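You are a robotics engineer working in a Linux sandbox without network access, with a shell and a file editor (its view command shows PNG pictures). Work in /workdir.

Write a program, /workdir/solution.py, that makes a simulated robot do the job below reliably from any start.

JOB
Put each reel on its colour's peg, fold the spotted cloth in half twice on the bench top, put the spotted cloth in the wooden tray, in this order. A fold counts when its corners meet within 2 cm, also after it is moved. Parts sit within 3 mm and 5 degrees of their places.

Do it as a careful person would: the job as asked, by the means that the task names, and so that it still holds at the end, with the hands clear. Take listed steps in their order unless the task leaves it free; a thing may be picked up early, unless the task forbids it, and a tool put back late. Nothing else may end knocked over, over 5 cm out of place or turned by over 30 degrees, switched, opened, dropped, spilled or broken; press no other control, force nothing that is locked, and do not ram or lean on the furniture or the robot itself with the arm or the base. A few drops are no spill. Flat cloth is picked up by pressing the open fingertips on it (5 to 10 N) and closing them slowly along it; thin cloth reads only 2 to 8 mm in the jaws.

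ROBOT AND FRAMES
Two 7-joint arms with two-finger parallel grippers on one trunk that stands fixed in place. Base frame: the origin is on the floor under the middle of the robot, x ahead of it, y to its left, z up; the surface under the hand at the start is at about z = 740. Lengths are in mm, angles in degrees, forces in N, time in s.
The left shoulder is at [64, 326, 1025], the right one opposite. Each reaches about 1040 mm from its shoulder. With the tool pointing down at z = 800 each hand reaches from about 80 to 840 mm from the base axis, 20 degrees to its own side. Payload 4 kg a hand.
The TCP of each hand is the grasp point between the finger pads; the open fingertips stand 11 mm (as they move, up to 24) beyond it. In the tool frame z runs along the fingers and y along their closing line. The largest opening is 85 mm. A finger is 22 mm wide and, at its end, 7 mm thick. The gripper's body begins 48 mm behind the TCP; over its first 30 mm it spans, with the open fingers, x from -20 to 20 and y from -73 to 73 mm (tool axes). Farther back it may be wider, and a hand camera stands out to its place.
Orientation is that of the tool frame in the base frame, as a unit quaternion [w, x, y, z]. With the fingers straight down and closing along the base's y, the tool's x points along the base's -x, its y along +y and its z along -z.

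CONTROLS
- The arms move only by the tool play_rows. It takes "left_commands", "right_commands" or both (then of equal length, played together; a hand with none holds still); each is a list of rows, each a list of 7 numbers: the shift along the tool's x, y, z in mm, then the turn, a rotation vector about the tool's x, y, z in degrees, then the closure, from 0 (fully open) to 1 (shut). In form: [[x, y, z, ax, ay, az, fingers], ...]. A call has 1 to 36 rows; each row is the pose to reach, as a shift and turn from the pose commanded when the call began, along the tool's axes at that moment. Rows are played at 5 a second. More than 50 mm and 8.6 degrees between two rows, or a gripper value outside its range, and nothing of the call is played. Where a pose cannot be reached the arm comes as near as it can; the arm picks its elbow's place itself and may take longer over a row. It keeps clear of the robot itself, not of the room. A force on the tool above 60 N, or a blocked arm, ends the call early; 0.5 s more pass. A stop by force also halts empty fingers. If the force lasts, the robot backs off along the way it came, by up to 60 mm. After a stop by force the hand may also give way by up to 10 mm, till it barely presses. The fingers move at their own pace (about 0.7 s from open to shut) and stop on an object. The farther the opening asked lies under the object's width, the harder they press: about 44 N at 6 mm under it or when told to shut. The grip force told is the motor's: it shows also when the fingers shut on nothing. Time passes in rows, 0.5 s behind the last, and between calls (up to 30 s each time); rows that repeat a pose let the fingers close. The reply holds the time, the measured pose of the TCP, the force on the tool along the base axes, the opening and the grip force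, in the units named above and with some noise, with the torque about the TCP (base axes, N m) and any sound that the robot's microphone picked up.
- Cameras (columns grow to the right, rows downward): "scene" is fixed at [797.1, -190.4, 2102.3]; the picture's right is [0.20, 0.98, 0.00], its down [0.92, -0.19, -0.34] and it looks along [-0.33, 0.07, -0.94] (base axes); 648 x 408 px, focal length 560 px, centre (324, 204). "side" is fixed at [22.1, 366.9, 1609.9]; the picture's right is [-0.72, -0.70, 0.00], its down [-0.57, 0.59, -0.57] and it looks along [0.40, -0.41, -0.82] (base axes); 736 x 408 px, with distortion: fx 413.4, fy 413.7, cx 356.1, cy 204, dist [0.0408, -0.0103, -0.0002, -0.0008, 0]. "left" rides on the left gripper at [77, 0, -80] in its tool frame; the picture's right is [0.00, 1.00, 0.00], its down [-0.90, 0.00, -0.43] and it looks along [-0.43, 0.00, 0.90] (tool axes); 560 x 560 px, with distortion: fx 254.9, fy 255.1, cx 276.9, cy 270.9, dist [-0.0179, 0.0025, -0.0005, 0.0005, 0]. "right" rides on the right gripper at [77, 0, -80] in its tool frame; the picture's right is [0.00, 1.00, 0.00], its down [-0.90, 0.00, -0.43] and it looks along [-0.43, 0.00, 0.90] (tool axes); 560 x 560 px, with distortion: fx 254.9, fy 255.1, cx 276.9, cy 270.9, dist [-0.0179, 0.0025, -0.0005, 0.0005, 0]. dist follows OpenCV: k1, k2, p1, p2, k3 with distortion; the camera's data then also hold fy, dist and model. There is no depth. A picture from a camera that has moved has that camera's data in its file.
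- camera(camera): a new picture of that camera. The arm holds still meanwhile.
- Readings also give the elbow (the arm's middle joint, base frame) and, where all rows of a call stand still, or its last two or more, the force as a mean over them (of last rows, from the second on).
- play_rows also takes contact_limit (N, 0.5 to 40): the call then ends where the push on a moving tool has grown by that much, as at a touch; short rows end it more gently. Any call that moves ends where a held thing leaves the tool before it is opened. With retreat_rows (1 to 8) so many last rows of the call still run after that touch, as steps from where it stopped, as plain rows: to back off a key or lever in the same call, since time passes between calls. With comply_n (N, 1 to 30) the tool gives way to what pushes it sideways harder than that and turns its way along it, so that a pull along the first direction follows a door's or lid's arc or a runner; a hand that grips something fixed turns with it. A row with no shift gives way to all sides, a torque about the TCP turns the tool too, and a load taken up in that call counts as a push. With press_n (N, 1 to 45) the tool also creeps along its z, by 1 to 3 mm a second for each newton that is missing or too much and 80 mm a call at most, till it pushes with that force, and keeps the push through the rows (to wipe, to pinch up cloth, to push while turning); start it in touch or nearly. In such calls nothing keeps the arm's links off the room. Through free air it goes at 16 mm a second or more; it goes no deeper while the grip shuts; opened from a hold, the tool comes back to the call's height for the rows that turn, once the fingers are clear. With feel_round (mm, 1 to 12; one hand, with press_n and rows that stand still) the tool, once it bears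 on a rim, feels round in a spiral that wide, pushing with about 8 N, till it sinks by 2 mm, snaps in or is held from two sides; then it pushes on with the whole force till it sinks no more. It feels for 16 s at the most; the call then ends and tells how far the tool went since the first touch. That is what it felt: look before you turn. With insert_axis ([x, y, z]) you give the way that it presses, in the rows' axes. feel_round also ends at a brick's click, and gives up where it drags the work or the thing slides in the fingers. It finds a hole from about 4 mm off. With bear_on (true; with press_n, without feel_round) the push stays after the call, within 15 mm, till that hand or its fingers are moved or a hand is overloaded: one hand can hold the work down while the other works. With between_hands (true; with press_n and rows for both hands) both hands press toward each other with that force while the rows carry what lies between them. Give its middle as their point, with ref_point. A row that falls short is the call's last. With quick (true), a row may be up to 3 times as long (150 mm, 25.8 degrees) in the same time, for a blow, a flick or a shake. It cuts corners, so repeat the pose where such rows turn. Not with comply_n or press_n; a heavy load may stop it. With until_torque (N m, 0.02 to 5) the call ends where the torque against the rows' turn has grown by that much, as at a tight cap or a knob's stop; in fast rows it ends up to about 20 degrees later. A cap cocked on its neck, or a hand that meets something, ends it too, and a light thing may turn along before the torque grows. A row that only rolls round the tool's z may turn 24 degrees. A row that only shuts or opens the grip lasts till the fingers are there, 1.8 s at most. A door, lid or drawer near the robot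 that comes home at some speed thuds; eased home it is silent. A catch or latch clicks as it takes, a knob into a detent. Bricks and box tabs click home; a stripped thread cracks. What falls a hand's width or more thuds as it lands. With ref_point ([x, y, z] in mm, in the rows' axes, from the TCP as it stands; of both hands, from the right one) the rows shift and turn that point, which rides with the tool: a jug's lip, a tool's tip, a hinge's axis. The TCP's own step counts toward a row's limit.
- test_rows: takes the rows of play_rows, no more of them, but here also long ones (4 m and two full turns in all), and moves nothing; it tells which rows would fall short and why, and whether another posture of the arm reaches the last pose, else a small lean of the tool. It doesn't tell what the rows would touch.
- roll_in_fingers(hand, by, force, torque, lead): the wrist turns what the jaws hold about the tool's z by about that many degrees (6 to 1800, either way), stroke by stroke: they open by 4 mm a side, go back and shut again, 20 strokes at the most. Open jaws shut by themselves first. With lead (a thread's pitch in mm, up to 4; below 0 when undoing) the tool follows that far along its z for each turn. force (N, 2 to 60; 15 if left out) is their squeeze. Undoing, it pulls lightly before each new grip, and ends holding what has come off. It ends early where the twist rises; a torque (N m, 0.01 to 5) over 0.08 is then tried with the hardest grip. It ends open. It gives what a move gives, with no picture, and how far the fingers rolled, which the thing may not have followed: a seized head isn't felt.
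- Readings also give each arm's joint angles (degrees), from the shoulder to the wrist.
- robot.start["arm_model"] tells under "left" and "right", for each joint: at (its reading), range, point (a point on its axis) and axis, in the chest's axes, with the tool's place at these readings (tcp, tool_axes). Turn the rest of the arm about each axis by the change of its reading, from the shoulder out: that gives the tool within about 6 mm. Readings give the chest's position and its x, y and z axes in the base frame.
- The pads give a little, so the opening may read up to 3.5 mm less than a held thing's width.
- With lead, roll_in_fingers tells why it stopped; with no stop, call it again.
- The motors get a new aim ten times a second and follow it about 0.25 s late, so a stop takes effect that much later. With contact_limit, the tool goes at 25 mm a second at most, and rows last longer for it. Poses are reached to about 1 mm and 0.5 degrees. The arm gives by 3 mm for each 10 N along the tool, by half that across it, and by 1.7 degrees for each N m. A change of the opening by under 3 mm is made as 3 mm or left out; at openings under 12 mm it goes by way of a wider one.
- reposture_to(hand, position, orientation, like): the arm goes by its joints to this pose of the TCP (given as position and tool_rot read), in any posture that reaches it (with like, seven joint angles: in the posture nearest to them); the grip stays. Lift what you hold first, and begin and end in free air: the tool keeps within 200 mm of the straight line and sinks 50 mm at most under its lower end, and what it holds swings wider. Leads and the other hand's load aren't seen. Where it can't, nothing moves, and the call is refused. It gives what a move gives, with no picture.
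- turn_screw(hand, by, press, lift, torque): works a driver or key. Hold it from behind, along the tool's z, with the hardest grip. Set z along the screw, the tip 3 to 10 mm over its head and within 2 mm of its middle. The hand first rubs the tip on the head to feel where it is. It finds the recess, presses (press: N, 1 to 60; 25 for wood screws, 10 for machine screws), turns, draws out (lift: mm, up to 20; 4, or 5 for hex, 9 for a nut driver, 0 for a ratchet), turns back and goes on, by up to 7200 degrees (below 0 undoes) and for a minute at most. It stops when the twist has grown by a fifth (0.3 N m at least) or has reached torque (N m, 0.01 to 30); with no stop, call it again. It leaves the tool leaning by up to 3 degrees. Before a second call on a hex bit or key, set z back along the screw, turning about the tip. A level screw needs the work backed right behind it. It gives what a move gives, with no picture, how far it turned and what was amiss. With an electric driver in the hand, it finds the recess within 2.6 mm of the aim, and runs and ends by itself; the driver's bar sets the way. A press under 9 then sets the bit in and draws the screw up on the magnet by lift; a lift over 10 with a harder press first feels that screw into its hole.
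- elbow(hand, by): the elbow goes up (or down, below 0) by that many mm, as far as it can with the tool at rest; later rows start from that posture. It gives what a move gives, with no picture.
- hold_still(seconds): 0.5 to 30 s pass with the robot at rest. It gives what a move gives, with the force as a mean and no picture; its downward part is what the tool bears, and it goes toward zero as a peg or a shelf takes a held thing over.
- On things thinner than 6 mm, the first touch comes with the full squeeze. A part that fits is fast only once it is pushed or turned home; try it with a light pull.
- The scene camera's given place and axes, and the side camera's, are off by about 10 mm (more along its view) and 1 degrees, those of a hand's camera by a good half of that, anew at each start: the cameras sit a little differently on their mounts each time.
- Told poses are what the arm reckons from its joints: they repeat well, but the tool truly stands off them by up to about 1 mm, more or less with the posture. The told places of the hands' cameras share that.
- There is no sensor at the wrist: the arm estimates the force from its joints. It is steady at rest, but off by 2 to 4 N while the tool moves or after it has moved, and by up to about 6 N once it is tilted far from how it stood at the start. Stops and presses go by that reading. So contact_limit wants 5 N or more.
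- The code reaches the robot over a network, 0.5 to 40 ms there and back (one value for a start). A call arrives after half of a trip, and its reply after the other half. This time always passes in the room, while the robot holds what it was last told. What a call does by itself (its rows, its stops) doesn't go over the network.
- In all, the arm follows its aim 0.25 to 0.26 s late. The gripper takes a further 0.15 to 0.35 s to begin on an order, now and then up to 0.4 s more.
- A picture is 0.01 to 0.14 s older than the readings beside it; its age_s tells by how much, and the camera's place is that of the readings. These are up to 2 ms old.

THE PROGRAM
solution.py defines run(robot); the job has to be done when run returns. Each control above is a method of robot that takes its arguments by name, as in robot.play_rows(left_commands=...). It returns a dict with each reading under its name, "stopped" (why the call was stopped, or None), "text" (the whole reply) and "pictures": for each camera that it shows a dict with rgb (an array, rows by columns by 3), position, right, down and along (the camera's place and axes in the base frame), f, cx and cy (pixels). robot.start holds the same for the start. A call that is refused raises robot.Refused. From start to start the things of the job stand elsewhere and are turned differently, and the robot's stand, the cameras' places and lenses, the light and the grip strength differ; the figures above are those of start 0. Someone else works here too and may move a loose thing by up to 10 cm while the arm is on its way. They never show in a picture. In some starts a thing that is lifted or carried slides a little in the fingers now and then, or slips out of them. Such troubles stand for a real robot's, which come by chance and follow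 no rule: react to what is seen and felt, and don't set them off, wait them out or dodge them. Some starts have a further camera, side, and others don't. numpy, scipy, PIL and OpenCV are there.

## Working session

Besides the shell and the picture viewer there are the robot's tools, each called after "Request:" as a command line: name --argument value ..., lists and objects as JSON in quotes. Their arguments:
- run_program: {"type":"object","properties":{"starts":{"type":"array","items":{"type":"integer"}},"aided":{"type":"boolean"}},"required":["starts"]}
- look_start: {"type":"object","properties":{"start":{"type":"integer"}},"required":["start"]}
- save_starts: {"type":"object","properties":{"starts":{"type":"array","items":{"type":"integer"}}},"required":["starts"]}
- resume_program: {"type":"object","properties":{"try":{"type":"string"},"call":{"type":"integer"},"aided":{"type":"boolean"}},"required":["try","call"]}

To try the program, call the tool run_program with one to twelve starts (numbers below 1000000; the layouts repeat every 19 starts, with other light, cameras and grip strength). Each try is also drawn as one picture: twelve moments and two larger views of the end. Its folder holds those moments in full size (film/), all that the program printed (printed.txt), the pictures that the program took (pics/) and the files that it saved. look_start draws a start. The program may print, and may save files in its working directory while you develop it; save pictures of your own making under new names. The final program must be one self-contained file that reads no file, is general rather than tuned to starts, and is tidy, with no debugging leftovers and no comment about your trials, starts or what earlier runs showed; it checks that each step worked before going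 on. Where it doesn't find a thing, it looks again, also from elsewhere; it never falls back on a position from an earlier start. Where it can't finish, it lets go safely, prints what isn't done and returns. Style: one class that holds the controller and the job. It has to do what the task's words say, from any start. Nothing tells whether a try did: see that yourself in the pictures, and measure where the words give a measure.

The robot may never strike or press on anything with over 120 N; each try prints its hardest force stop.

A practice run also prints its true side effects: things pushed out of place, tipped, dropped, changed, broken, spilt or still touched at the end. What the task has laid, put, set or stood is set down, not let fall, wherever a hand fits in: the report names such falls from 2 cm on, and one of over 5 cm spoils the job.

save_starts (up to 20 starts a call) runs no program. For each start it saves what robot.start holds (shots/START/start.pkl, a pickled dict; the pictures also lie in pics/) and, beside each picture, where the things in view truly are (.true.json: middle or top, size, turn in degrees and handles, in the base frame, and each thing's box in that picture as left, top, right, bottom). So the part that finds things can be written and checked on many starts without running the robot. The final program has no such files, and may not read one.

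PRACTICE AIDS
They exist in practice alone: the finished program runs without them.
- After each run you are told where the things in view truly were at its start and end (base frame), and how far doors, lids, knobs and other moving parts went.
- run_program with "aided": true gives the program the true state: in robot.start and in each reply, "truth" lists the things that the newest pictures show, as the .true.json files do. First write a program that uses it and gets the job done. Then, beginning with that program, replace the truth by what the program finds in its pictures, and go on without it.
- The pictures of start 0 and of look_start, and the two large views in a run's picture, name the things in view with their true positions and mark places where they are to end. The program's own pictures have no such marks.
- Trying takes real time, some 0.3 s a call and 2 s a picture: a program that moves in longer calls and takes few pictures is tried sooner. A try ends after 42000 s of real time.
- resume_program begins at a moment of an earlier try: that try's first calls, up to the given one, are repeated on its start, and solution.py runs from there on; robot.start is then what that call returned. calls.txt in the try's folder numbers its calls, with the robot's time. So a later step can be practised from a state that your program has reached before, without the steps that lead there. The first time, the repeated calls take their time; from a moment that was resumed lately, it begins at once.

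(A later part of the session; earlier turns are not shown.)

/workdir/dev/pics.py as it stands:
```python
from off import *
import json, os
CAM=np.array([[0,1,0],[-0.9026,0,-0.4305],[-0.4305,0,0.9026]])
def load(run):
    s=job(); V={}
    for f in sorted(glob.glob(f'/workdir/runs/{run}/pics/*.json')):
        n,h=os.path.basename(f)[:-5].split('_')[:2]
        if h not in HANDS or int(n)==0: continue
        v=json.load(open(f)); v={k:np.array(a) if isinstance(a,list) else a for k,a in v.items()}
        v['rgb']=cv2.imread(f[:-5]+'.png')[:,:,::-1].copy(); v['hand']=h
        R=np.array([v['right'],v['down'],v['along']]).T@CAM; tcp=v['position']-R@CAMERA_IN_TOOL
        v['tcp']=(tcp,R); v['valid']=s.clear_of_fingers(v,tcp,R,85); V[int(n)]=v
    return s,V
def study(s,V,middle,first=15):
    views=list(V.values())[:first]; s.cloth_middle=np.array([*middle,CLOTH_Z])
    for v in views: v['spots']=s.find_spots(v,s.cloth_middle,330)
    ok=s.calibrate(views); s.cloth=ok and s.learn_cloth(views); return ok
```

Request:
run_program --starts '[330,333,327,339,324,334,337,323,328,331,340,341]'

```text
start 330: the program ran to its end; ended at 487 s after 346 calls; force stops 0; side effects: none; picture: runs/153_start330/film.png
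truly, at the start (base frame, mm): red waxed thread reel middle [440.0, 265.0, 754.0], turned -6.0 degrees; yellow waxed thread reel middle [528.0, 189.0, 769.0], turned -165.0 degrees; blue waxed thread reel middle [279.0, 239.0, 760.0], turned 156.0 degrees; green waxed thread reel middle [380.0, 263.0, 754.0], turned 176.0 degrees; black waxed thread reel middle [426.0, 162.0, 769.0], turned 82.0 degrees; spotted cloth middle [489.0, -204.0, 744.0], its own corners [[398.0, 21.0, 741.0], [292.0, -326.0, 742.0], [571.0, -411.0, 746.0], [681.0, -77.0, 742.0]], 100% lying open; bench top top [635.0, -205.0, 740.0], turned -90.0 degrees; sewing tray top [470.0, -455.0, 745.0], turned -87.0 degrees; reel stand middle [435.0, 110.0, 771.0], turned -90.0 degrees; reel board middle [435.0, 150.0, 747.0], turned -90.0 degrees; wooden tray middle [470.0, -455.0, 752.0], turned -87.0 degrees
truly, at the end (base frame, mm): red waxed thread reel middle [337.0, 110.0, 783.0], turned -54.0 degrees; yellow waxed thread reel middle [387.0, 110.0, 783.0], turned -165.0 degrees; blue waxed thread reel middle [436.0, 110.0, 783.0], turned 157.0 degrees; green waxed thread reel middle [485.0, 110.0, 783.0], turned 105.0 degrees; black waxed thread reel middle [534.0, 111.0, 783.0], turned 164.0 degrees; spotted cloth middle [471.0, -455.0, 749.0], its own corners [[385.0, -372.0, 749.0], [388.0, -386.0, 752.0], [389.0, -382.0, 746.0], [393.0, -381.0, 748.0]], 27% lying open; bench top top [635.0, -205.0, 740.0], turned -90.0 degrees; sewing tray top [470.0, -455.0, 745.0], turned -87.0 degrees; wooden tray middle [470.0, -455.0, 752.0], turned -87.0 degrees; reel stand middle [436.0, 110.0, 771.0], turned -90.0 degrees; reel board middle [435.0, 150.0, 747.0], turned -90.0 degrees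; teal t-shirt middle [629.0, -696.0, 772.0], its own corners (two of the hem, then the upper outer ends) [[542.0, -703.0, 742.0], [614.0, -691.0, 741.0], [674.0, -794.0, 741.0], [570.0, -620.0, 741.0]], the middle of its top edge [716.0, -719.0, 742.0], 21% lying open
Done.

start 333: the program ran to its end; ended at 598 s after 399 calls; force stops 0; side effects: none; picture: runs/153_start333/film.png
truly, at the start (base frame, mm): red waxed thread reel middle [391.0, 276.0, 754.0], turned -5.0 degrees; yellow waxed thread reel middle [325.0, 230.0, 769.0], turned -177.0 degrees; blue waxed thread reel middle [234.0, 246.0, 760.0], turned 47.0 degrees; green waxed thread reel middle [544.0, 140.0, 760.0], turned -27.0 degrees; black waxed thread reel middle [471.0, 189.0, 769.0], turned -109.0 degrees; spotted cloth middle [442.0, -106.0, 741.0], its own corners [[332.0, 105.0, 754.0], [253.0, -240.0, 741.0], [544.0, -316.0, 741.0], [621.0, 38.0, 742.0]], 100% lying open; bench top top [585.0, -205.0, 740.0], turned -90.0 degrees; sewing tray top [333.0, -463.0, 745.0], turned -89.0 degrees; reel stand middle [384.0, 134.0, 769.0], turned 91.0 degrees; reel board middle [385.0, 150.0, 747.0], turned -90.0 degrees
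truly, at the end (base frame, mm): red waxed thread reel middle [296.0, 113.0, 783.0], turned 5.0 degrees; yellow waxed thread reel middle [345.0, 113.0, 783.0], turned -176.0 degrees; blue waxed thread reel middle [394.0, 113.0, 783.0], turned 46.0 degrees; green waxed thread reel middle [443.0, 114.0, 783.0], turned -24.0 degrees; black waxed thread reel middle [492.0, 114.0, 783.0], turned -109.0 degrees; spotted cloth middle [334.0, -469.0, 749.0], its own corners [[255.0, -382.0, 749.0], [253.0, -396.0, 753.0], [256.0, -390.0, 746.0], [260.0, -391.0, 748.0]], 27% lying open; bench top top [585.0, -205.0, 740.0], turned -90.0 degrees; sewing tray top [333.0, -463.0, 745.0], turned -89.0 degrees; wooden tray middle [333.0, -463.0, 752.0], turned -89.0 degrees; reel stand middle [394.0, 113.0, 771.0], turned -90.0 degrees; reel board middle [394.0, 153.0, 747.0], turned -90.0 degrees; teal t-shirt middle [579.0, -696.0, 772.0], its own corners (two of the hem, then the upper outer ends) [[492.0, -703.0, 742.0], [564.0, -691.0, 741.0], [624.0, -794.0, 741.0], [520.0, -620.0, 741.0]], the middle of its top edge [666.0, -719.0, 742.0], 21% lying open
Done.

start 327: the program ran to its end; ended at 577 s after 392 calls; force stops 0; side effects: none; picture: runs/153_start327/film.png
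truly, at the start (base frame, mm): red waxed thread reel middle [382.0, 173.0, 769.0], turned 170.0 degrees; yellow waxed thread reel middle [562.0, 138.0, 754.0], turned 91.0 degrees; blue waxed thread reel middle [313.0, 222.0, 754.0], turned 1.0 degrees; green waxed thread reel middle [332.0, 139.0, 769.0], turned 77.0 degrees; black waxed thread reel middle [225.0, 161.0, 760.0], turned 166.0 degrees; spotted cloth middle [420.0, -163.0, 741.0], its own corners [[348.0, 64.0, 750.0], [211.0, -265.0, 741.0], [485.0, -387.0, 741.0], [620.0, -51.0, 742.0]], 100% lying open; bench top top [585.0, -255.0, 740.0], turned -90.0 degrees; sewing tray top [351.0, -516.0, 745.0], turned -89.0 degrees; reel stand middle [385.0, 56.0, 775.0], turned -89.0 degrees; reel board middle [385.0, 100.0, 747.0], turned -90.0 degrees; wooden tray middle [351.0, -516.0, 752.0], turned -89.0 degrees
truly, at the end (base frame, mm): red waxed thread reel middle [287.0, 63.0, 783.0], turned 171.0 degrees; yellow waxed thread reel middle [337.0, 64.0, 783.0], turned 86.0 degrees; blue waxed thread reel middle [386.0, 64.0, 783.0], turned 125.0 degrees; green waxed thread reel middle [435.0, 64.0, 783.0], turned 79.0 degrees; black waxed thread reel middle [483.0, 65.0, 783.0], turned 166.0 degrees; spotted cloth middle [352.0, -523.0, 749.0], its own corners [[269.0, -439.0, 749.0], [271.0, -452.0, 752.0], [272.0, -446.0, 746.0], [277.0, -445.0, 747.0]], 27% lying open; bench top top [585.0, -255.0, 740.0], turned -90.0 degrees; sewing tray top [351.0, -516.0, 745.0], turned -89.0 degrees; wooden tray middle [351.0, -516.0, 752.0], turned -89.0 degrees; reel stand middle [385.0, 64.0, 771.0], turned -89.0 degrees; reel board middle [385.0, 103.0, 747.0], turned -89.0 degrees; teal t-shirt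 middle [579.0, -746.0, 772.0], its own corners (two of the hem, then the upper outer ends) [[491.0, -754.0, 742.0], [564.0, -741.0, 741.0], [624.0, -844.0, 741.0], [520.0, -670.0, 741.0]], the middle of its top edge [666.0, -769.0, 742.0], 21% lying open
Done.

start 339: the program ran to its end; ended at 574 s after 405 calls; force stops 0; side effects: none; picture: runs/153_start339/film.png
truly, at the start (base frame, mm): red waxed thread reel middle [348.0, 177.0, 769.0], turned -172.0 degrees; yellow waxed thread reel middle [553.0, 194.0, 769.0], turned -90.0 degrees; blue waxed thread reel middle [261.0, 112.0, 754.0], turned -81.0 degrees; green waxed thread reel middle [359.0, 271.0, 754.0], turned -21.0 degrees; black waxed thread reel middle [427.0, 198.0, 769.0], turned 152.0 degrees; spotted cloth middle [478.0, -113.0, 741.0], its own corners [[398.0, 112.0, 750.0], [274.0, -221.0, 741.0], [552.0, -334.0, 741.0], [675.0, 7.0, 742.0]], 100% lying open; bench top top [635.0, -205.0, 740.0], turned -90.0 degrees; sewing tray top [408.0, -497.0, 745.0], turned -89.0 degrees; reel board middle [435.0, 150.0, 747.0], turned -90.0 degrees; reel stand middle [435.0, 105.0, 775.0], turned -90.0 degrees; wooden tray middle [408.0, -497.0, 752.0], turned -89.0 degrees
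truly, at the end (base frame, mm): red waxed thread reel middle [337.0, 115.0, 783.0], turned -170.0 degrees; yellow waxed thread reel middle [386.0, 115.0, 783.0], turned -89.0 degrees; blue waxed thread reel middle [435.0, 115.0, 783.0], turned 166.0 degrees; green waxed thread reel middle [484.0, 115.0, 783.0], turned 47.0 degrees; black waxed thread reel middle [533.0, 116.0, 783.0], turned 163.0 degrees; spotted cloth middle [402.0, -504.0, 750.0], its own corners [[318.0, -422.0, 749.0], [320.0, -437.0, 752.0], [317.0, -431.0, 746.0], [322.0, -432.0, 748.0]], 28% lying open; bench top top [635.0, -205.0, 740.0], turned -90.0 degrees; sewing tray top [408.0, -497.0, 745.0], turned -89.0 degrees; wooden tray middle [408.0, -497.0, 752.0], turned -89.0 degrees; reel stand middle [435.0, 115.0, 771.0], turned -90.0 degrees; reel board middle [435.0, 154.0, 747.0], turned -90.0 degrees; teal t-shirt middle [629.0, -696.0, 772.0], its own corners (two of the hem, then the upper outer ends) [[541.0, -704.0, 742.0], [614.0, -691.0, 741.0], [674.0, -794.0, 741.0], [570.0, -620.0, 741.0]], the middle of its top edge [716.0, -719.0, 742.0], 21% lying open
Done.

start 324: the program ran to its end; ended at 500 s after 355 calls; force stops 0; side effects: none; picture: runs/153_start324/film.png
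truly, at the start (base frame, mm): red waxed thread reel middle [313.0, 4.0, 754.0], turned -89.0 degrees; yellow waxed thread reel middle [478.0, 118.0, 769.0], turned -160.0 degrees; blue waxed thread reel middle [329.0, 127.0, 760.0], turned -171.0 degrees; green waxed thread reel middle [423.0, 154.0, 764.0], turned 129.0 degrees; black waxed thread reel middle [534.0, 74.0, 769.0], turned -113.0 degrees; spotted cloth middle [568.0, -244.0, 741.0], its own corners [[479.0, -20.0, 757.0], [368.0, -361.0, 741.0], [650.0, -462.0, 741.0], [761.0, -118.0, 742.0]], 100% lying open; bench top top [685.0, -305.0, 740.0], turned -90.0 degrees; sewing tray top [491.0, -572.0, 745.0], turned -90.0 degrees; reel board middle [485.0, 50.0, 747.0], turned -90.0 degrees; reel stand middle [485.0, 10.0, 771.0], turned -90.0 degrees
truly, at the end (base frame, mm): red waxed thread reel middle [387.0, 9.0, 783.0], turned 45.0 degrees; yellow waxed thread reel middle [436.0, 9.0, 783.0], turned -161.0 degrees; blue waxed thread reel middle [485.0, 9.0, 783.0], turned -160.0 degrees; green waxed thread reel middle [535.0, 9.0, 783.0], turned 135.0 degrees; black waxed thread reel middle [583.0, 9.0, 783.0], turned -75.0 degrees; spotted cloth middle [496.0, -580.0, 750.0], its own corners [[408.0, -498.0, 748.0], [414.0, -506.0, 752.0], [410.0, -509.0, 746.0], [422.0, -505.0, 748.0]], 27% lying open; bench top top [685.0, -305.0, 740.0], turned -90.0 degrees; sewing tray top [491.0, -572.0, 745.0], turned -90.0 degrees; wooden tray middle [491.0, -572.0, 752.0], turned -90.0 degrees; reel stand middle [486.0, 9.0, 771.0], turned -90.0 degrees; reel board middle [485.0, 50.0, 747.0], turned -90.0 degrees; teal t-shirt middle [679.0, -796.0, 772.0], its own corners (two of the hem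, then the upper outer ends) [[592.0, -803.0, 742.0], [664.0, -791.0, 741.0], [725.0, -894.0, 741.0], [620.0, -720.0, 741.0]], the middle of its top edge [766.0, -819.0, 742.0], 21% lying open
Done.

start 334: the program ran to its end; ended at 482 s after 337 calls; force stops 0; side effects: none; picture: runs/153_start334/film.png
truly, at the start (base frame, mm): red waxed thread reel middle [594.0, 208.0, 760.0], turned -68.0 degrees; yellow waxed thread reel middle [595.0, 116.0, 760.0], turned -104.0 degrees; blue waxed thread reel middle [256.0, 176.0, 754.0], turned -81.0 degrees; green waxed thread reel middle [276.0, 131.0, 760.0], turned -98.0 degrees; black waxed thread reel middle [451.0, 188.0, 769.0], turned -44.0 degrees; spotted cloth middle [455.0, -145.0, 741.0], its own corners [[301.0, 44.0, 741.0], [300.0, -319.0, 741.0], [600.0, -327.0, 741.0], [601.0, 35.0, 742.0]], 100% lying open; bench top top [635.0, -205.0, 740.0], turned -90.0 degrees; sewing tray top [405.0, -511.0, 745.0], turned -89.0 degrees; reel board middle [435.0, 150.0, 747.0], turned -90.0 degrees; reel stand middle [435.0, 110.0, 771.0], turned -90.0 degrees
truly, at the end (base frame, mm): red waxed thread reel middle [337.0, 110.0, 783.0], turned -69.0 degrees; yellow waxed thread reel middle [386.0, 110.0, 783.0], turned -105.0 degrees; blue waxed thread reel middle [435.0, 109.0, 783.0], turned 144.0 degrees; green waxed thread reel middle [484.0, 109.0, 783.0], turned -57.0 degrees; black waxed thread reel middle [533.0, 110.0, 783.0], turned -45.0 degrees; spotted cloth middle [403.0, -512.0, 749.0], its own corners [[320.0, -426.0, 750.0], [322.0, -439.0, 752.0], [323.0, -435.0, 746.0], [327.0, -435.0, 748.0]], 27% lying open; bench top top [635.0, -205.0, 740.0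], turned -90.0 degrees; sewing tray top [405.0, -511.0, 745.0], turned -89.0 degrees; wooden tray middle [405.0, -511.0, 752.0], turned -89.0 degrees; reel stand middle [435.0, 110.0, 771.0], turned -90.0 degrees; reel board middle [435.0, 150.0, 747.0], turned -90.0 degrees; teal t-shirt middle [629.0, -696.0, 772.0], its own corners (two of the hem, then the upper outer ends) [[542.0, -703.0, 742.0], [614.0, -691.0, 741.0], [674.0, -794.0, 741.0], [570.0, -620.0, 741.0]], the middle of its top edge [716.0, -719.0, 742.0], 21% lying open
Done.

start 337: the program ran to its end; ended at 462 s after 332 calls; force stops 0; side effects: none; picture: runs/153_start337/film.png
truly, at the start (base frame, mm): red waxed thread reel middle [488.0, 164.0, 769.0], turned 33.0 degrees; yellow waxed thread reel middle [603.0, 145.0, 769.0], turned -90.0 degrees; blue waxed thread reel middle [302.0, 131.0, 755.0], turned -88.0 degrees; green waxed thread reel middle [426.0, 145.0, 769.0], turned -90.0 degrees; black waxed thread reel middle [544.0, 145.0, 769.0], turned -90.0 degrees; spotted cloth middle [497.0, -232.0, 742.0], its own corners [[409.0, -6.0, 741.0], [297.0, -350.0, 741.0], [575.0, -438.0, 752.0], [691.0, -107.0, 742.0]], 100% lying open; bench top top [685.0, -255.0, 740.0], turned -90.0 degrees; sewing tray top [494.0, -515.0, 745.0], turned -84.0 degrees; reel board middle [485.0, 100.0, 747.0], turned -90.0 degrees; reel stand middle [485.0, 60.0, 771.0], turned -90.0 degrees; wooden tray middle [494.0, -515.0, 752.0], turned -84.0 degrees
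truly, at the end (base frame, mm): red waxed thread reel middle [386.0, 60.0, 783.0], turned 33.0 degrees; yellow waxed thread reel middle [436.0, 60.0, 783.0], turned -90.0 degrees; blue waxed thread reel middle [484.0, 60.0, 783.0], turned -105.0 degrees; green waxed thread reel middle [534.0, 60.0, 783.0], turned -90.0 degrees; black waxed thread reel middle [582.0, 59.0, 783.0], turned -90.0 degrees; spotted cloth middle [495.0, -520.0, 749.0], its own corners [[406.0, -439.0, 749.0], [410.0, -452.0, 752.0], [411.0, -448.0, 746.0], [416.0, -447.0, 748.0]], 27% lying open; bench top top [685.0, -255.0, 740.0], turned -90.0 degrees; sewing tray top [494.0, -515.0, 745.0], turned -84.0 degrees; wooden tray middle [494.0, -515.0, 752.0], turned -84.0 degrees; reel stand middle [484.0, 60.0, 771.0], turned -90.0 degrees; reel board middle [485.0, 100.0, 747.0], turned -90.0 degrees; teal t-shirt middle [679.0, -746.0, 772.0], its own corners (two of the hem, then the upper outer ends) [[592.0, -753.0, 742.0], [664.0, -741.0, 741.0], [724.0, -844.0, 741.0], [620.0, -670.0, 741.0]], the middle of its top edge [766.0, -769.0, 742.0], 21% lying open
Done.

start 323: the program ran to its end; ended at 502 s after 335 calls; force stops 0; side effects: none; picture: runs/153_start323/film.png
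truly, at the start (base frame, mm): red waxed thread reel middle [431.0, 271.0, 769.0], turned -25.0 degrees; yellow waxed thread reel middle [553.0, 245.0, 769.0], turned -90.0 degrees; blue waxed thread reel middle [354.0, 322.0, 754.0], turned 174.0 degrees; green waxed thread reel middle [299.0, 238.0, 769.0], turned -101.0 degrees; black waxed thread reel middle [426.0, 216.0, 769.0], turned -104.0 degrees; spotted cloth middle [501.0, -94.0, 741.0], its own corners [[370.0, 112.0, 741.0], [327.0, -248.0, 741.0], [624.0, -292.0, 741.0], [667.0, 68.0, 742.0]], 100% lying open; bench top top [635.0, -155.0, 740.0], turned -90.0 degrees; sewing tray top [391.0, -423.0, 745.0], turned -95.0 degrees; reel board middle [435.0, 200.0, 747.0], turned -90.0 degrees; reel stand middle [435.0, 160.0, 771.0], turned -90.0 degrees; wooden tray middle [391.0, -423.0, 752.0], turned -95.0 degrees
truly, at the end (base frame, mm): red waxed thread reel middle [336.0, 161.0, 783.0], turned -24.0 degrees; yellow waxed thread reel middle [385.0, 161.0, 783.0], turned -90.0 degrees; blue waxed thread reel middle [434.0, 161.0, 783.0], turned 125.0 degrees; green waxed thread reel middle [483.0, 161.0, 783.0], turned -101.0 degrees; black waxed thread reel middle [532.0, 161.0, 783.0], turned -35.0 degrees; spotted cloth middle [389.0, -432.0, 749.0], its own corners [[319.0, -337.0, 749.0], [320.0, -352.0, 753.0], [315.0, -347.0, 746.0], [321.0, -347.0, 748.0]], 27% lying open; bench top top [635.0, -155.0, 740.0], turned -90.0 degrees; sewing tray top [391.0, -423.0, 745.0], turned -95.0 degrees; wooden tray middle [391.0, -423.0, 752.0], turned -95.0 degrees; reel stand middle [434.0, 161.0, 771.0], turned -90.0 degrees; reel board middle [434.0, 200.0, 747.0], turned -90.0 degrees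; teal t-shirt middle [629.0, -646.0, 772.0], its own corners (two of the hem, then the upper outer ends) [[541.0, -654.0, 742.0], [614.0, -641.0, 741.0], [674.0, -744.0, 741.0], [570.0, -570.0, 741.0]], the middle of its top edge [716.0, -669.0, 742.0], 21% lying open
Done.

start 328: the program ran to its end; ended at 510 s after 357 calls; force stops 0; side effects: none; picture: runs/153_start328/film.png
truly, at the start (base frame, mm): red waxed thread reel middle [266.0, 134.0, 769.0], turned -95.0 degrees; yellow waxed thread reel middle [543.0, 94.0, 760.0], turned 155.0 degrees; blue waxed thread reel middle [252.0, 218.0, 755.0], turned -180.0 degrees; green waxed thread reel middle [361.0, 220.0, 754.0], turned -11.0 degrees; black waxed thread reel middle [444.0, 145.0, 769.0], turned -90.0 degrees; spotted cloth middle [450.0, -199.0, 741.0], its own corners [[318.0, 7.0, 741.0], [276.0, -354.0, 741.0], [573.0, -397.0, 741.0], [615.0, -37.0, 742.0]], 100% lying open; bench top top [585.0, -255.0, 740.0], turned -90.0 degrees; sewing tray top [329.0, -539.0, 745.0], turned -91.0 degrees; reel stand middle [385.0, 60.0, 771.0], turned -90.0 degrees; reel board middle [385.0, 100.0, 747.0], turned -90.0 degrees; wooden tray middle [329.0, -539.0, 752.0], turned -91.0 degrees
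truly, at the end (base frame, mm): red waxed thread reel middle [286.0, 60.0, 783.0], turned -97.0 degrees; yellow waxed thread reel middle [334.0, 60.0, 783.0], turned 156.0 degrees; blue waxed thread reel middle [384.0, 59.0, 783.0], turned 172.0 degrees; green waxed thread reel middle [433.0, 60.0, 783.0], turned 36.0 degrees; black waxed thread reel middle [482.0, 59.0, 783.0], turned -89.0 degrees; spotted cloth middle [337.0, -542.0, 750.0], its own corners [[256.0, -453.0, 749.0], [258.0, -468.0, 753.0], [260.0, -463.0, 746.0], [264.0, -464.0, 748.0]], 27% lying open; bench top top [585.0, -255.0, 740.0], turned -90.0 degrees; sewing tray top [329.0, -539.0, 745.0], turned -91.0 degrees; wooden tray middle [329.0, -539.0, 752.0], turned -91.0 degrees; reel stand middle [384.0, 60.0, 771.0], turned -90.0 degrees; reel board middle [384.0, 100.0, 747.0], turned -90.0 degrees; teal t-shirt middle [579.0, -746.0, 772.0], its own corners (two of the hem, then the upper outer ends) [[492.0, -753.0, 742.0], [564.0, -741.0, 741.0], [624.0, -844.0, 741.0], [520.0, -670.0, 741.0]], the middle of its top edge [666.0, -769.0, 742.0], 21% lying open
Done.

start 331: the program ran to its end; ended at 626 s after 479 calls; force stops 0; side effects: none; picture: runs/153_start331/film.png
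truly, at the start (base frame, mm): red waxed thread reel middle [442.0, 280.0, 769.0], turned 138.0 degrees; yellow waxed thread reel middle [602.0, 228.0, 754.0], turned -92.0 degrees; blue waxed thread reel middle [255.0, 270.0, 754.0], turned 96.0 degrees; green waxed thread reel middle [343.0, 266.0, 769.0], turned -67.0 degrees; black waxed thread reel middle [520.0, 238.0, 769.0], turned -38.0 degrees; spotted cloth middle [524.0, -117.0, 741.0], its own corners [[456.0, 114.0, 748.0], [314.0, -217.0, 742.0], [590.0, -321.0, 772.0], [728.0, -9.0, 742.0]], 100% lying open; bench top top [635.0, -155.0, 740.0], turned -90.0 degrees; sewing tray top [436.0, -404.0, 745.0], turned -102.0 degrees; reel board middle [435.0, 200.0, 747.0], turned -90.0 degrees; reel stand middle [435.0, 160.0, 771.0], turned -90.0 degrees; wooden tray middle [436.0, -404.0, 752.0], turned -102.0 degrees
truly, at the end (base frame, mm): red waxed thread reel middle [335.0, 159.0, 783.0], turned 136.0 degrees; yellow waxed thread reel middle [385.0, 159.0, 783.0], turned -16.0 degrees; blue waxed thread reel middle [434.0, 159.0, 783.0], turned 6.0 degrees; green waxed thread reel middle [482.0, 159.0, 783.0], turned -67.0 degrees; black waxed thread reel middle [532.0, 158.0, 783.0], turned -39.0 degrees; spotted cloth middle [430.0, -415.0, 749.0], its own corners [[369.0, -313.0, 749.0], [369.0, -327.0, 752.0], [368.0, -322.0, 746.0], [374.0, -322.0, 748.0]], 27% lying open; bench top top [635.0, -155.0, 740.0], turned -90.0 degrees; sewing tray top [436.0, -404.0, 745.0], turned -102.0 degrees; wooden tray middle [436.0, -404.0, 752.0], turned -102.0 degrees; reel stand middle [434.0, 159.0, 771.0], turned -90.0 degrees; reel board middle [434.0, 199.0, 747.0], turned -90.0 degrees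; teal t-shirt middle [629.0, -646.0, 772.0], its own corners (two of the hem, then the upper outer ends) [[541.0, -654.0, 742.0], [614.0, -641.0, 741.0], [674.0, -744.0, 741.0], [570.0, -570.0, 741.0]], the middle of its top edge [716.0, -669.0, 742.0], 21% lying open
Trying again: no room for the hand.
Trying again: no room for the hand.
Trying again: the blue reel was stopped on its way (out of reach).
Done.

start 340: the program ran to its end; ended at 570 s after 404 calls; force stops 0; side effects: none; picture: runs/153_start340/film.png
truly, at the start (base frame, mm): red waxed thread reel middle [691.0, 1.0, 760.0], turned 29.0 degrees; yellow waxed thread reel middle [698.0, 137.0, 754.0], turned 93.0 degrees; blue waxed thread reel middle [401.0, 176.0, 769.0], turned -104.0 degrees; green waxed thread reel middle [451.0, 117.0, 769.0], turned 136.0 degrees; black waxed thread reel middle [468.0, 211.0, 754.0], turned 176.0 degrees; spotted cloth middle [559.0, -215.0, 741.0], its own corners [[484.0, 15.0, 750.0], [352.0, -320.0, 741.0], [628.0, -437.0, 741.0], [759.0, -100.0, 742.0]], 100% lying open; bench top top [735.0, -255.0, 740.0], turned -90.0 degrees; sewing tray top [507.0, -560.0, 745.0], turned -87.0 degrees; reel stand middle [535.0, 60.0, 771.0], turned -90.0 degrees; reel board middle [535.0, 100.0, 747.0], turned -90.0 degrees; wooden tray middle [507.0, -560.0, 752.0], turned -87.0 degrees
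truly, at the end (base frame, mm): red waxed thread reel middle [435.0, 59.0, 783.0], turned 29.0 degrees; yellow waxed thread reel middle [485.0, 59.0, 783.0], turned 95.0 degrees; blue waxed thread reel middle [534.0, 59.0, 783.0], turned -105.0 degrees; green waxed thread reel middle [583.0, 60.0, 783.0], turned 44.0 degrees; black waxed thread reel middle [632.0, 59.0, 783.0], turned 98.0 degrees; spotted cloth middle [502.0, -559.0, 749.0], its own corners [[414.0, -477.0, 749.0], [419.0, -491.0, 752.0], [418.0, -487.0, 746.0], [422.0, -485.0, 748.0]], 27% lying open; bench top top [735.0, -255.0, 740.0], turned -90.0 degrees; sewing tray top [507.0, -560.0, 745.0], turned -87.0 degrees; wooden tray middle [507.0, -560.0, 752.0], turned -87.0 degrees; reel stand middle [534.0, 59.0, 771.0], turned -90.0 degrees; reel board middle [534.0, 100.0, 747.0], turned -90.0 degrees; teal t-shirt middle [729.0, -746.0, 772.0], its own corners (two of the hem, then the upper outer ends) [[642.0, -753.0, 742.0], [714.0, -741.0, 741.0], [774.0, -844.0, 741.0], [670.0, -670.0, 741.0]], the middle of its top edge [816.0, -769.0, 742.0], 21% lying open
Trying again: the green reel slipped out of the fingers.
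Done.

start 341: the program ran to its end; ended at 486 s after 349 calls; force stops 0; side effects: none; picture: runs/153_start341/film.png
truly, at the start (base frame, mm): red waxed thread reel middle [535.0, 95.0, 769.0], turned -90.0 degrees; yellow waxed thread reel middle [538.0, 173.0, 754.0], turned -1.0 degrees; blue waxed thread reel middle [379.0, 146.0, 760.0], turned 69.0 degrees; green waxed thread reel middle [647.0, 77.0, 769.0], turned -173.0 degrees; black waxed thread reel middle [459.0, 117.0, 769.0], turned -6.0 degrees; spotted cloth middle [526.0, -290.0, 742.0], its own corners [[465.0, -55.0, 741.0], [313.0, -384.0, 740.0], [586.0, -471.0, 795.0], [733.0, -188.0, 742.0]], 100% lying open; bench top top [735.0, -305.0, 740.0], turned -90.0 degrees; sewing tray top [497.0, -576.0, 745.0], turned -95.0 degrees; reel board middle [535.0, 50.0, 747.0], turned -90.0 degrees; reel stand middle [535.0, 10.0, 771.0], turned -90.0 degrees; wooden tray middle [497.0, -576.0, 752.0], turned -95.0 degrees
truly, at the end (base frame, mm): red waxed thread reel middle [438.0, 10.0, 783.0], turned -89.0 degrees; yellow waxed thread reel middle [487.0, 10.0, 783.0], turned -25.0 degrees; blue waxed thread reel middle [536.0, 10.0, 783.0], turned 71.0 degrees; green waxed thread reel middle [585.0, 11.0, 783.0], turned -172.0 degrees; black waxed thread reel middle [634.0, 10.0, 783.0], turned -7.0 degrees; spotted cloth middle [497.0, -578.0, 749.0], its own corners [[416.0, -489.0, 749.0], [421.0, -504.0, 752.0], [420.0, -497.0, 746.0], [426.0, -498.0, 748.0]], 27% lying open; bench top top [735.0, -305.0, 740.0], turned -90.0 degrees; sewing tray top [497.0, -576.0, 745.0], turned -95.0 degrees; wooden tray middle [497.0, -576.0, 752.0], turned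 -95.0 degrees; reel stand middle [536.0, 10.0, 771.0], turned -90.0 degrees; reel board middle [535.0, 50.0, 747.0], turned -90.0 degrees; teal t-shirt middle [729.0, -796.0, 772.0], its own corners (two of the hem, then the upper outer ends) [[642.0, -803.0, 742.0], [714.0, -791.0, 741.0], [775.0, -894.0, 741.0], [670.0, -720.0, 741.0]], the middle of its top edge [816.0, -819.0, 742.0], 21% lying open
Done.
```

```bash
cd /workdir && cmp solution.py /tmp/final153.py && echo same; ls runs/153_start330; cat dev/packets2.py; python3 dev/packets2.py 153
python3 - <<'E'
import numpy as np, itertools
C={330:[[385,-372,749],[388,-386,752],[389,-382,746],[393,-381,748]],
333:[[255,-382,749],[253,-396,753],[256,-390,746],[260,-391,748]],
327:[[269,-439,749],[271,-452,752],[272,-446,746],[277,-445,747]],
339:[[318,-422,749],[320,-437,752],[317,-431,746],[322,-432,748]],
324:[[408,-498,748],[414,-506,752],[410,-509,746],[422,-505,748]],
334:[[320,-426,750],[322,-439,752],[323,-435,746],[327,-435,748]],
337:[[406,-439,749],[410,-452,752],[411,-448,746],[416,-447,748]],
323:[[319,-337,749],[320,-352,753],[315,-347,746],[321,-347,748]],
328:[[256,-453,749],[258,-468,753],[260,-463,746],[264,-464,748]],
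331:[[369,-313,749],[369,-327,752],[368,-322,746],[374,-322,748]],
340:[[414,-477,749],[419,-491,752],[418,-487,746],[422,-485,748]],
341:[[416,-489,749],[421,-504,752],[420,-497,746],[426,-498,748]]}
for k,c in C.items():
    c=np.array(c,float); print(k, round(max(np.linalg.norm(a-b) for a,b in itertools.combinations(c,2)),1))
E
```

```text
same
calls.txt
film
film.png
pics
printed.txt
solution.py
import sys; sys.path.insert(0,'/workdir/dev')
from pics import *
ims=[]
for run in sorted(glob.glob(f'/workdir/runs/{sys.argv[1]}_*')):
    s,V=load(os.path.basename(run)); best=None
    for v in [v for v in V.values() if v['hand']=='right'][-2:]:
        sp=s.find_spots(v,np.array([*v['position'][:2],750]),260,750)
        if best is None or len(sp)>len(best[1]): best=v,sp
    v,sp=best
    if not len(sp): continue
    c=np.array([*sp[:,:2].mean(0),750])+[-5,15,0]
    g=np.arange(-160,160,1.0); P=np.stack(np.meshgrid(g,-g),-1); P=np.dstack([P,np.zeros(P.shape[:2])])+c
    px=s.project(v,P.reshape(-1,3)).reshape(*P.shape[:2],2).astype(np.float32)
    im=cv2.remap(v['rgb'],px[...,0],px[...,1],cv2.INTER_LINEAR)[:,:,::-1].copy()
    im=np.clip(im*(215/np.percentile(im,95)),0,255).astype(np.uint8)
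    cv2.line(im,(300,5),(300,25),(255,0,0),2); cv2.putText(im,os.path.basename(run)[9:],(3,312),0,0.6,(255,0,0),2); ims.append(im)
while len(ims)%4: ims.append(ims[0]*0)
cv2.imwrite('/workdir/view/a.png',np.vstack([np.hstack(ims[i:i+4]) for i in range(0,len(ims),4)]))
330 14.6
333 14.7
327 13.5
339 15.4
324 15.7
334 13.3
337 13.9
323 15.6
328 15.7
331 14.3
340 15.2
341 16.1
```

View /workdir/view/a.png

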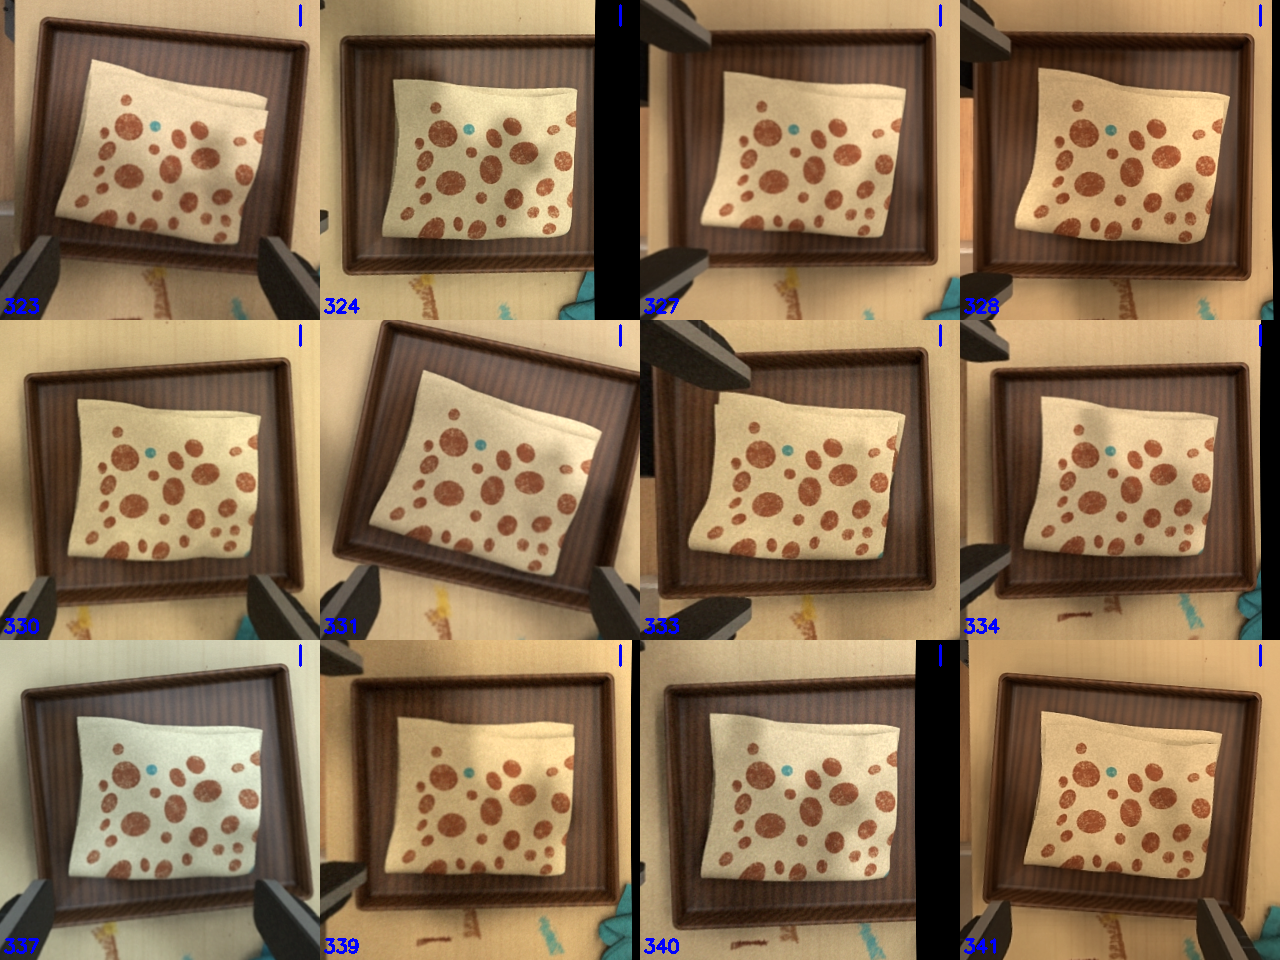

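View /workdir/runs/153_start331/film.png

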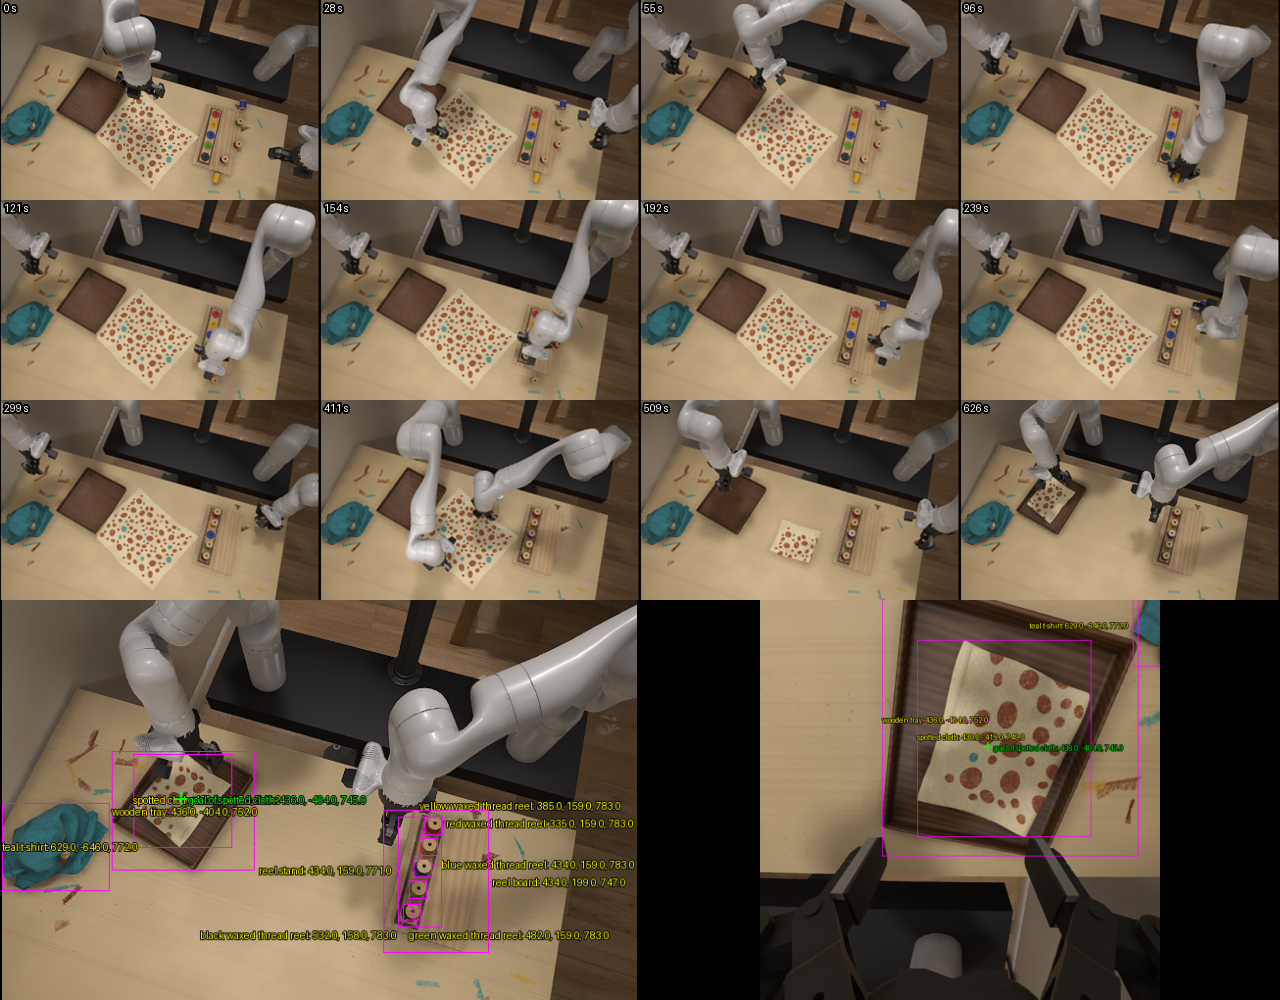

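```bash
cd /workdir && grep -nE 'open\(|truth|pickle|imwrite|imread|np\.load|np\.save|time\.sleep|import |^class |^def |print\(' solution.py; echo ---; grep -niE '#|trial|earlier run|start [0-9]|debug|todo' solution.py | head -60; echo ---; sed -n 1,50p solution.py; echo ...; tail -75 solution.py
```

```text
2:from collections import namedtuple
3:from itertools import combinations, product
5:import cv2
6:import numpy as np
7:from scipy import ndimage
8:from scipy.optimize import least_squares
9:from scipy.sparse.csgraph import connected_components
10:from scipy.spatial import cKDTree
11:from scipy.spatial.transform import Rotation
97:def attitude(yaw=0.0, pitch=0.0, roll=0.0):
103:def heading(degrees):
107:def bearing(vector):
111:def unit(vector):
115:def wrap(angle, period=360.0):
119:def pose(point, yaw=0.0, pitch=0.0, roll=0.0, opening=FULL_OPENING):
124:def tip_pose(point, yaw=0.0, pitch=0.0, roll=0.0, opening=FULL_OPENING):
130:def corner_pose(point, yaw, pitch, opening=0.0):
136:def clamp_pose(point, angles=CLAMP_ATTITUDE, opening=CLAMP_OPENING):
142:def moved(start, shift=(0, 0, 0), opening=None):
146:def flat(vector):
150:def at_height(point, z):
154:def across(vector):
159:def meeting_point(origins, directions):
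166:def fitted_line(points):
171:def blurred(image, sigma):
175:def blueness(rgb):
181:def local_level(values, mask, sigma):
189:def match_spots(known, seen, least=8):
222:def carried(points, turn, shift):
228:def whole_corners(corners):
245:def above(values, limit, width=0.16):
249:def colour_maps(rgb, valid):
264:def ring(radius, z, count, normal, area, channel, gain, cost):
271:def reel_shape(colour):
283:def peg_shape(colour):
293:def reel_top(colour):
299:def stand_shape(seated):
306:def standing_on(axis):
311:def lies(reel):
316:def hand_surface(opening):
330:def edge_point(outline, origin, direction):
337:def tray_shape():
347:class Job:
1176:                print(f"Trying again: {trouble}.")
1177:        print("The reel stand may not sit in its frame.")
1200:                print(f"Trying again: {trouble}.")
1555:                print(f"Trying again: {trouble}.")
1569:                print(f"Trying again: {trouble}.")
1588:            print(f"Stopped: {trouble}. Not done: {', '.join(name for name, _ in steps)}.")
1590:            print("Done.")
1593:def run(robot):
---
28:# Openings that hold a reel lightly, by its sides and by its ends; a hard squeeze would shoot a slipping one away.
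30:# How much wider the fingers stand as they go down to a reel.
33:# A spiral of level shifts, as complex numbers, by which a reel feels for its peg.
37:# The reel board's middle, from the stand's frame, and half its size; the thickness of the stand's base.
41:# Yaw, pitch, height and offset from the cloth's middle of the views that calibrate a hand's camera.
45:# The fingertips' way, level and in height, that lays the hanging cloth down folded once.
47:# How the middle line is pinched: the grips' distance from the hems and toward the top layer, and the opening.
49:# Where the once folded cloth, the strip, is pressed to slide it, from the held end of its crease.
51:# The raised hem's height, the attitude of the hand that clamps it, and the way of its lower finger under the hem.
55:# Where the corners of the raised hem usually lie, from the held end of the crease.
57:# From the clamp's fingertips: the other hand along the hem, and the cloth's corner along the strip and the hem.
59:# The left hand's pitch and roll and the clamp's pitch with the hem low, half way up and high.
61:# Where the clamped corner is laid, from the upper one of the lower hem's corners, so that all four lie closest.
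63:# The angle by which the hem's end at the crease leads the clamped one as the hem is laid down.
65:# Letting the hem go: its slope in the jaws, their opening, and the clamp's way back and up.
67:# Ways of the clamp's fingertips, ahead and in height, with the cloth's slope in the jaws:
68:# they lift the strip, lay its lower half down, and bring the hem back onto that.
72:# Estimated gaps between the corners of a fold above this are beyond what the cameras could get wrong.
74:# The least opening of jaws that hold two layers, and the range for four.
76:# Half the length and width of the twice folded cloth, the packet.
78:# How far the rounded creases stay behind the cloth's centre, and the last one's angle to the cloth's edge.
80:# The pinch at the packet's folded tip: the inner finger's distance from it, the opening, and how high it is raised.
82:# The clamp on the packet's last crease: attitude with that crease ahead, opening, roll in the tray,
83:# and the way of its lower finger, outward and up from the crease.
86:# The clamp's place from the tray's middle, inward and to the left of that.
88:# The clamp's height over the bench at so many millimetres before its place in the tray.
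93:# The top layer's spots, where the creases meet, the last crease's outward normal, the top layer's corner.
364:    # ------------------------------------------------------------------ moving
481:    # ------------------------------------------------------------------ cameras
574:    # ------------------------------------------------------------------ seeing the cloth
665:    # ------------------------------------------------------------------ seeing the reels and the stand
813:    # ------------------------------------------------------------------ getting to know the bench
851:    # ------------------------------------------------------------------ the reels
1071:            trial = moved(target, (shift.real, shift.imag, 0))
1072:            self.go({"left": pose(at_height(trial, self.here("left")[2]), *trial[3:])}, settle=1)
1073:            stop = self.play({"left": moved(trial, Z * -7)}, step=2.5, contact_limit=6)
1076:            # A reel that has slid down in the fingers comes to rest early, but still well below the peg's tip.
1215:    # ------------------------------------------------------------------ handling the cloth
1309:    # ------------------------------------------------------------------ the first fold
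1347:        # The lower corners lie where the top ones would, mirrored in the crease, whose far end is less well known.
1364:    # ------------------------------------------------------------------ the second fold
1452:    # ------------------------------------------------------------------ into the tray
1559:    # ------------------------------------------------------------------ the whole job
---
"""Put the reels on their pegs, fold the spotted cloth twice and lay it in the tray."""
from collections import namedtuple
from itertools import combinations, product

import cv2
import numpy as np
from scipy import ndimage
from scipy.optimize import least_squares
from scipy.sparse.csgraph import connected_components
from scipy.spatial import cKDTree
from scipy.spatial.transform import Rotation

X, Y, Z = np.eye(3)
HANDS = ("left", "right")
SIDE = {"left": 1, "right": -1}
FULL_OPENING = 85.0
FINGER_REACH = ([0, 20, 30, 40, 50, 60, 70, 85], [24, 23.6, 23, 22.1, 20.7, 18.9, 16.4, 11])
FINGER_WIDTH = 22.0
WRIST_BEHIND_TCP = 310.0
CAMERA_IN_TOOL = np.array([77.0, 0.0, -80.0])
EASY_POSTURE = [0, 10, 0, 105, 0, 65, 90]
BENCH_Z = 740.0
CLOTH_Z = BENCH_Z + 1.5
LAYER_Z = (CLOTH_Z, CLOTH_Z + 2.5, CLOTH_Z + 7.0)
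COLOURS = ("red", "yellow", "blue", "green", "black")
DARK = len(COLOURS)
REEL_RADIUS, REEL_LENGTH = 14.5, 40.0
# Openings that hold a reel lightly, by its sides and by its ends; a hard squeeze would shoot a slipping one away.
SIDE_GRIP, END_GRIP = 27.3, 38.0
# How much wider the fingers stand as they go down to a reel.
GRIP_PLAY = 16.0
PEG_PITCH, PEG_LENGTH = 49.2, 30.0
# A spiral of level shifts, as complex numbers, by which a reel feels for its peg.
PEG_SEARCH = [0.68 * np.sqrt(k) * np.exp(2.4j * k) for k in range(32)]
DISC_Z = BENCH_Z + 23.3
BOARD_Z = BENCH_Z + 9.0
# The reel board's middle, from the stand's frame, and half its size; the thickness of the stand's base.
BOARD_MIDDLE, BOARD_HALF, STAND_BASE = np.array([0.0, 40.0]), np.array([140.0, 85.0]), 14.0
TRAY_SIZE, TRAY_Z, TRAY_FLOOR_Z = (255.0, 225.0), BENCH_Z + 25.0, BENCH_Z + 5.0
CARRY_Z = BENCH_Z + 112.0
# Yaw, pitch, height and offset from the cloth's middle of the views that calibrate a hand's camera.
CLOTH_VIEWS = ((10, 10, 270, 150, 110), (30, -7, 400, 0, 0), (80, -28, 300, 20, -80), (100, -7, 200, -100, 120),
               (140, 10, 290, 0, 0), (190, -7, 200, 100, 120), (240, -7, 320, -90, -90))

# The fingertips' way, level and in height, that lays the hanging cloth down folded once.
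FIRST_LAY = ((0, 15, 138, 178, 295), (181, 174, 154, 134, 10))
# How the middle line is pinched: the grips' distance from the hems and toward the top layer, and the opening.
RIDGE_INSET, RIDGE_ASIDE, RIDGE_OPENING = 17.0, 1.0, 38.0
# Where the once folded cloth, the strip, is pressed to slide it, from the held end of its crease.
STRIP_PRESS = np.array([215.0, -85.0, 3.0])
...
        """Trail the packet behind the clamp, over the rim, into the tray."""
        inward = self.tray.turn.apply(-Y)
        goal = at_height(self.tray.place, BENCH_Z) + NOSE_IN_TRAY @ np.array([inward, across(inward)])
        point, axes = self.measured("right")
        start = at_height(point + FINGER_REACH[1][0] * axes[:, 2], BENCH_Z)
        length, yaw = (goal - start) @ inward, bearing(inward) - 90
        way = []
        for left in np.linspace(length - 20, 0, 20):
            aside = (start - goal + length * inward) * np.interp(left, (200, length), (0, 1))
            roll = np.interp(left, (0, 110), (NOSE_ROLL, NOSE_ATTITUDE[2]))
            way.append(tip_pose(goal - left * inward + aside + Z * np.interp(left, *OVER_RIM), yaw, 0, roll, 0))
        for part in (way[:8], way[8:15], way[15:]):
            self.go({"right": part}, step=18)
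            self.cloth_middle = at_height(self.here("right"), BENCH_Z) - PACKET_HALF[0] * inward
            self.check_hold(["right"])
        self.let_go("right", 22, 34 * Z + 26 * inward)

    def lay_in_tray(self):
        for _ in range(8):
            try:
                self.park("left")
                self.locate_tray()
                packet, inward = self.look_at_packet(), self.tray.turn.apply(-Y)
                offset = self.tray.turn.inv().apply(self.cloth_middle - self.tray.place)[:2]
                if np.abs(offset).max() < 30:
                    return
                station = self.packet_station(inward)
                if np.abs(offset).max() < 90:
                    self.slide_packet(packet, at_height(self.tray.place + 6 * inward, TRAY_FLOOR_Z), inward)
                elif np.linalg.norm(station - self.cloth_middle) > 20 or packet.ahead @ inward < 0.99:
                    self.slide_packet(packet, station, inward)
                else:
                    self.clamp_packet(packet)
                    self.trail_packet()
            except self.Trouble as trouble:
                print(f"Trying again: {trouble}.")
                self.set_down()
        raise self.Trouble("the cloth is not in the tray")

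    # ------------------------------------------------------------------ the whole job

    def fold_cloth(self):
        for _ in range(4):
            try:
                self.unwind("left")
                self.park("left")
                self.pinch_middle_line()
                return self.fold_again(self.fold_once())
            except self.Trouble as trouble:
                print(f"Trying again: {trouble}.")
                self.set_down()
        raise self.Trouble("the cloth could not be folded")

    def place_reels(self):
        self.study_cloth()
        self.locate_stand()
        self.seat_stand()
        self.put_reels()

    def work(self):
        steps = [("the reels on their pegs", self.place_reels), ("the cloth folded twice", self.fold_cloth),
                 ("the cloth in the tray", self.lay_in_tray)]
        try:
            while steps:
                steps[0][1]()
                del steps[0]
        except (self.Trouble, self.robot.Refused) as trouble:
            self.set_down()
            print(f"Stopped: {trouble}. Not done: {', '.join(name for name, _ in steps)}.")
        else:
            print("Done.")


def run(robot):
    Job(robot).work()
```

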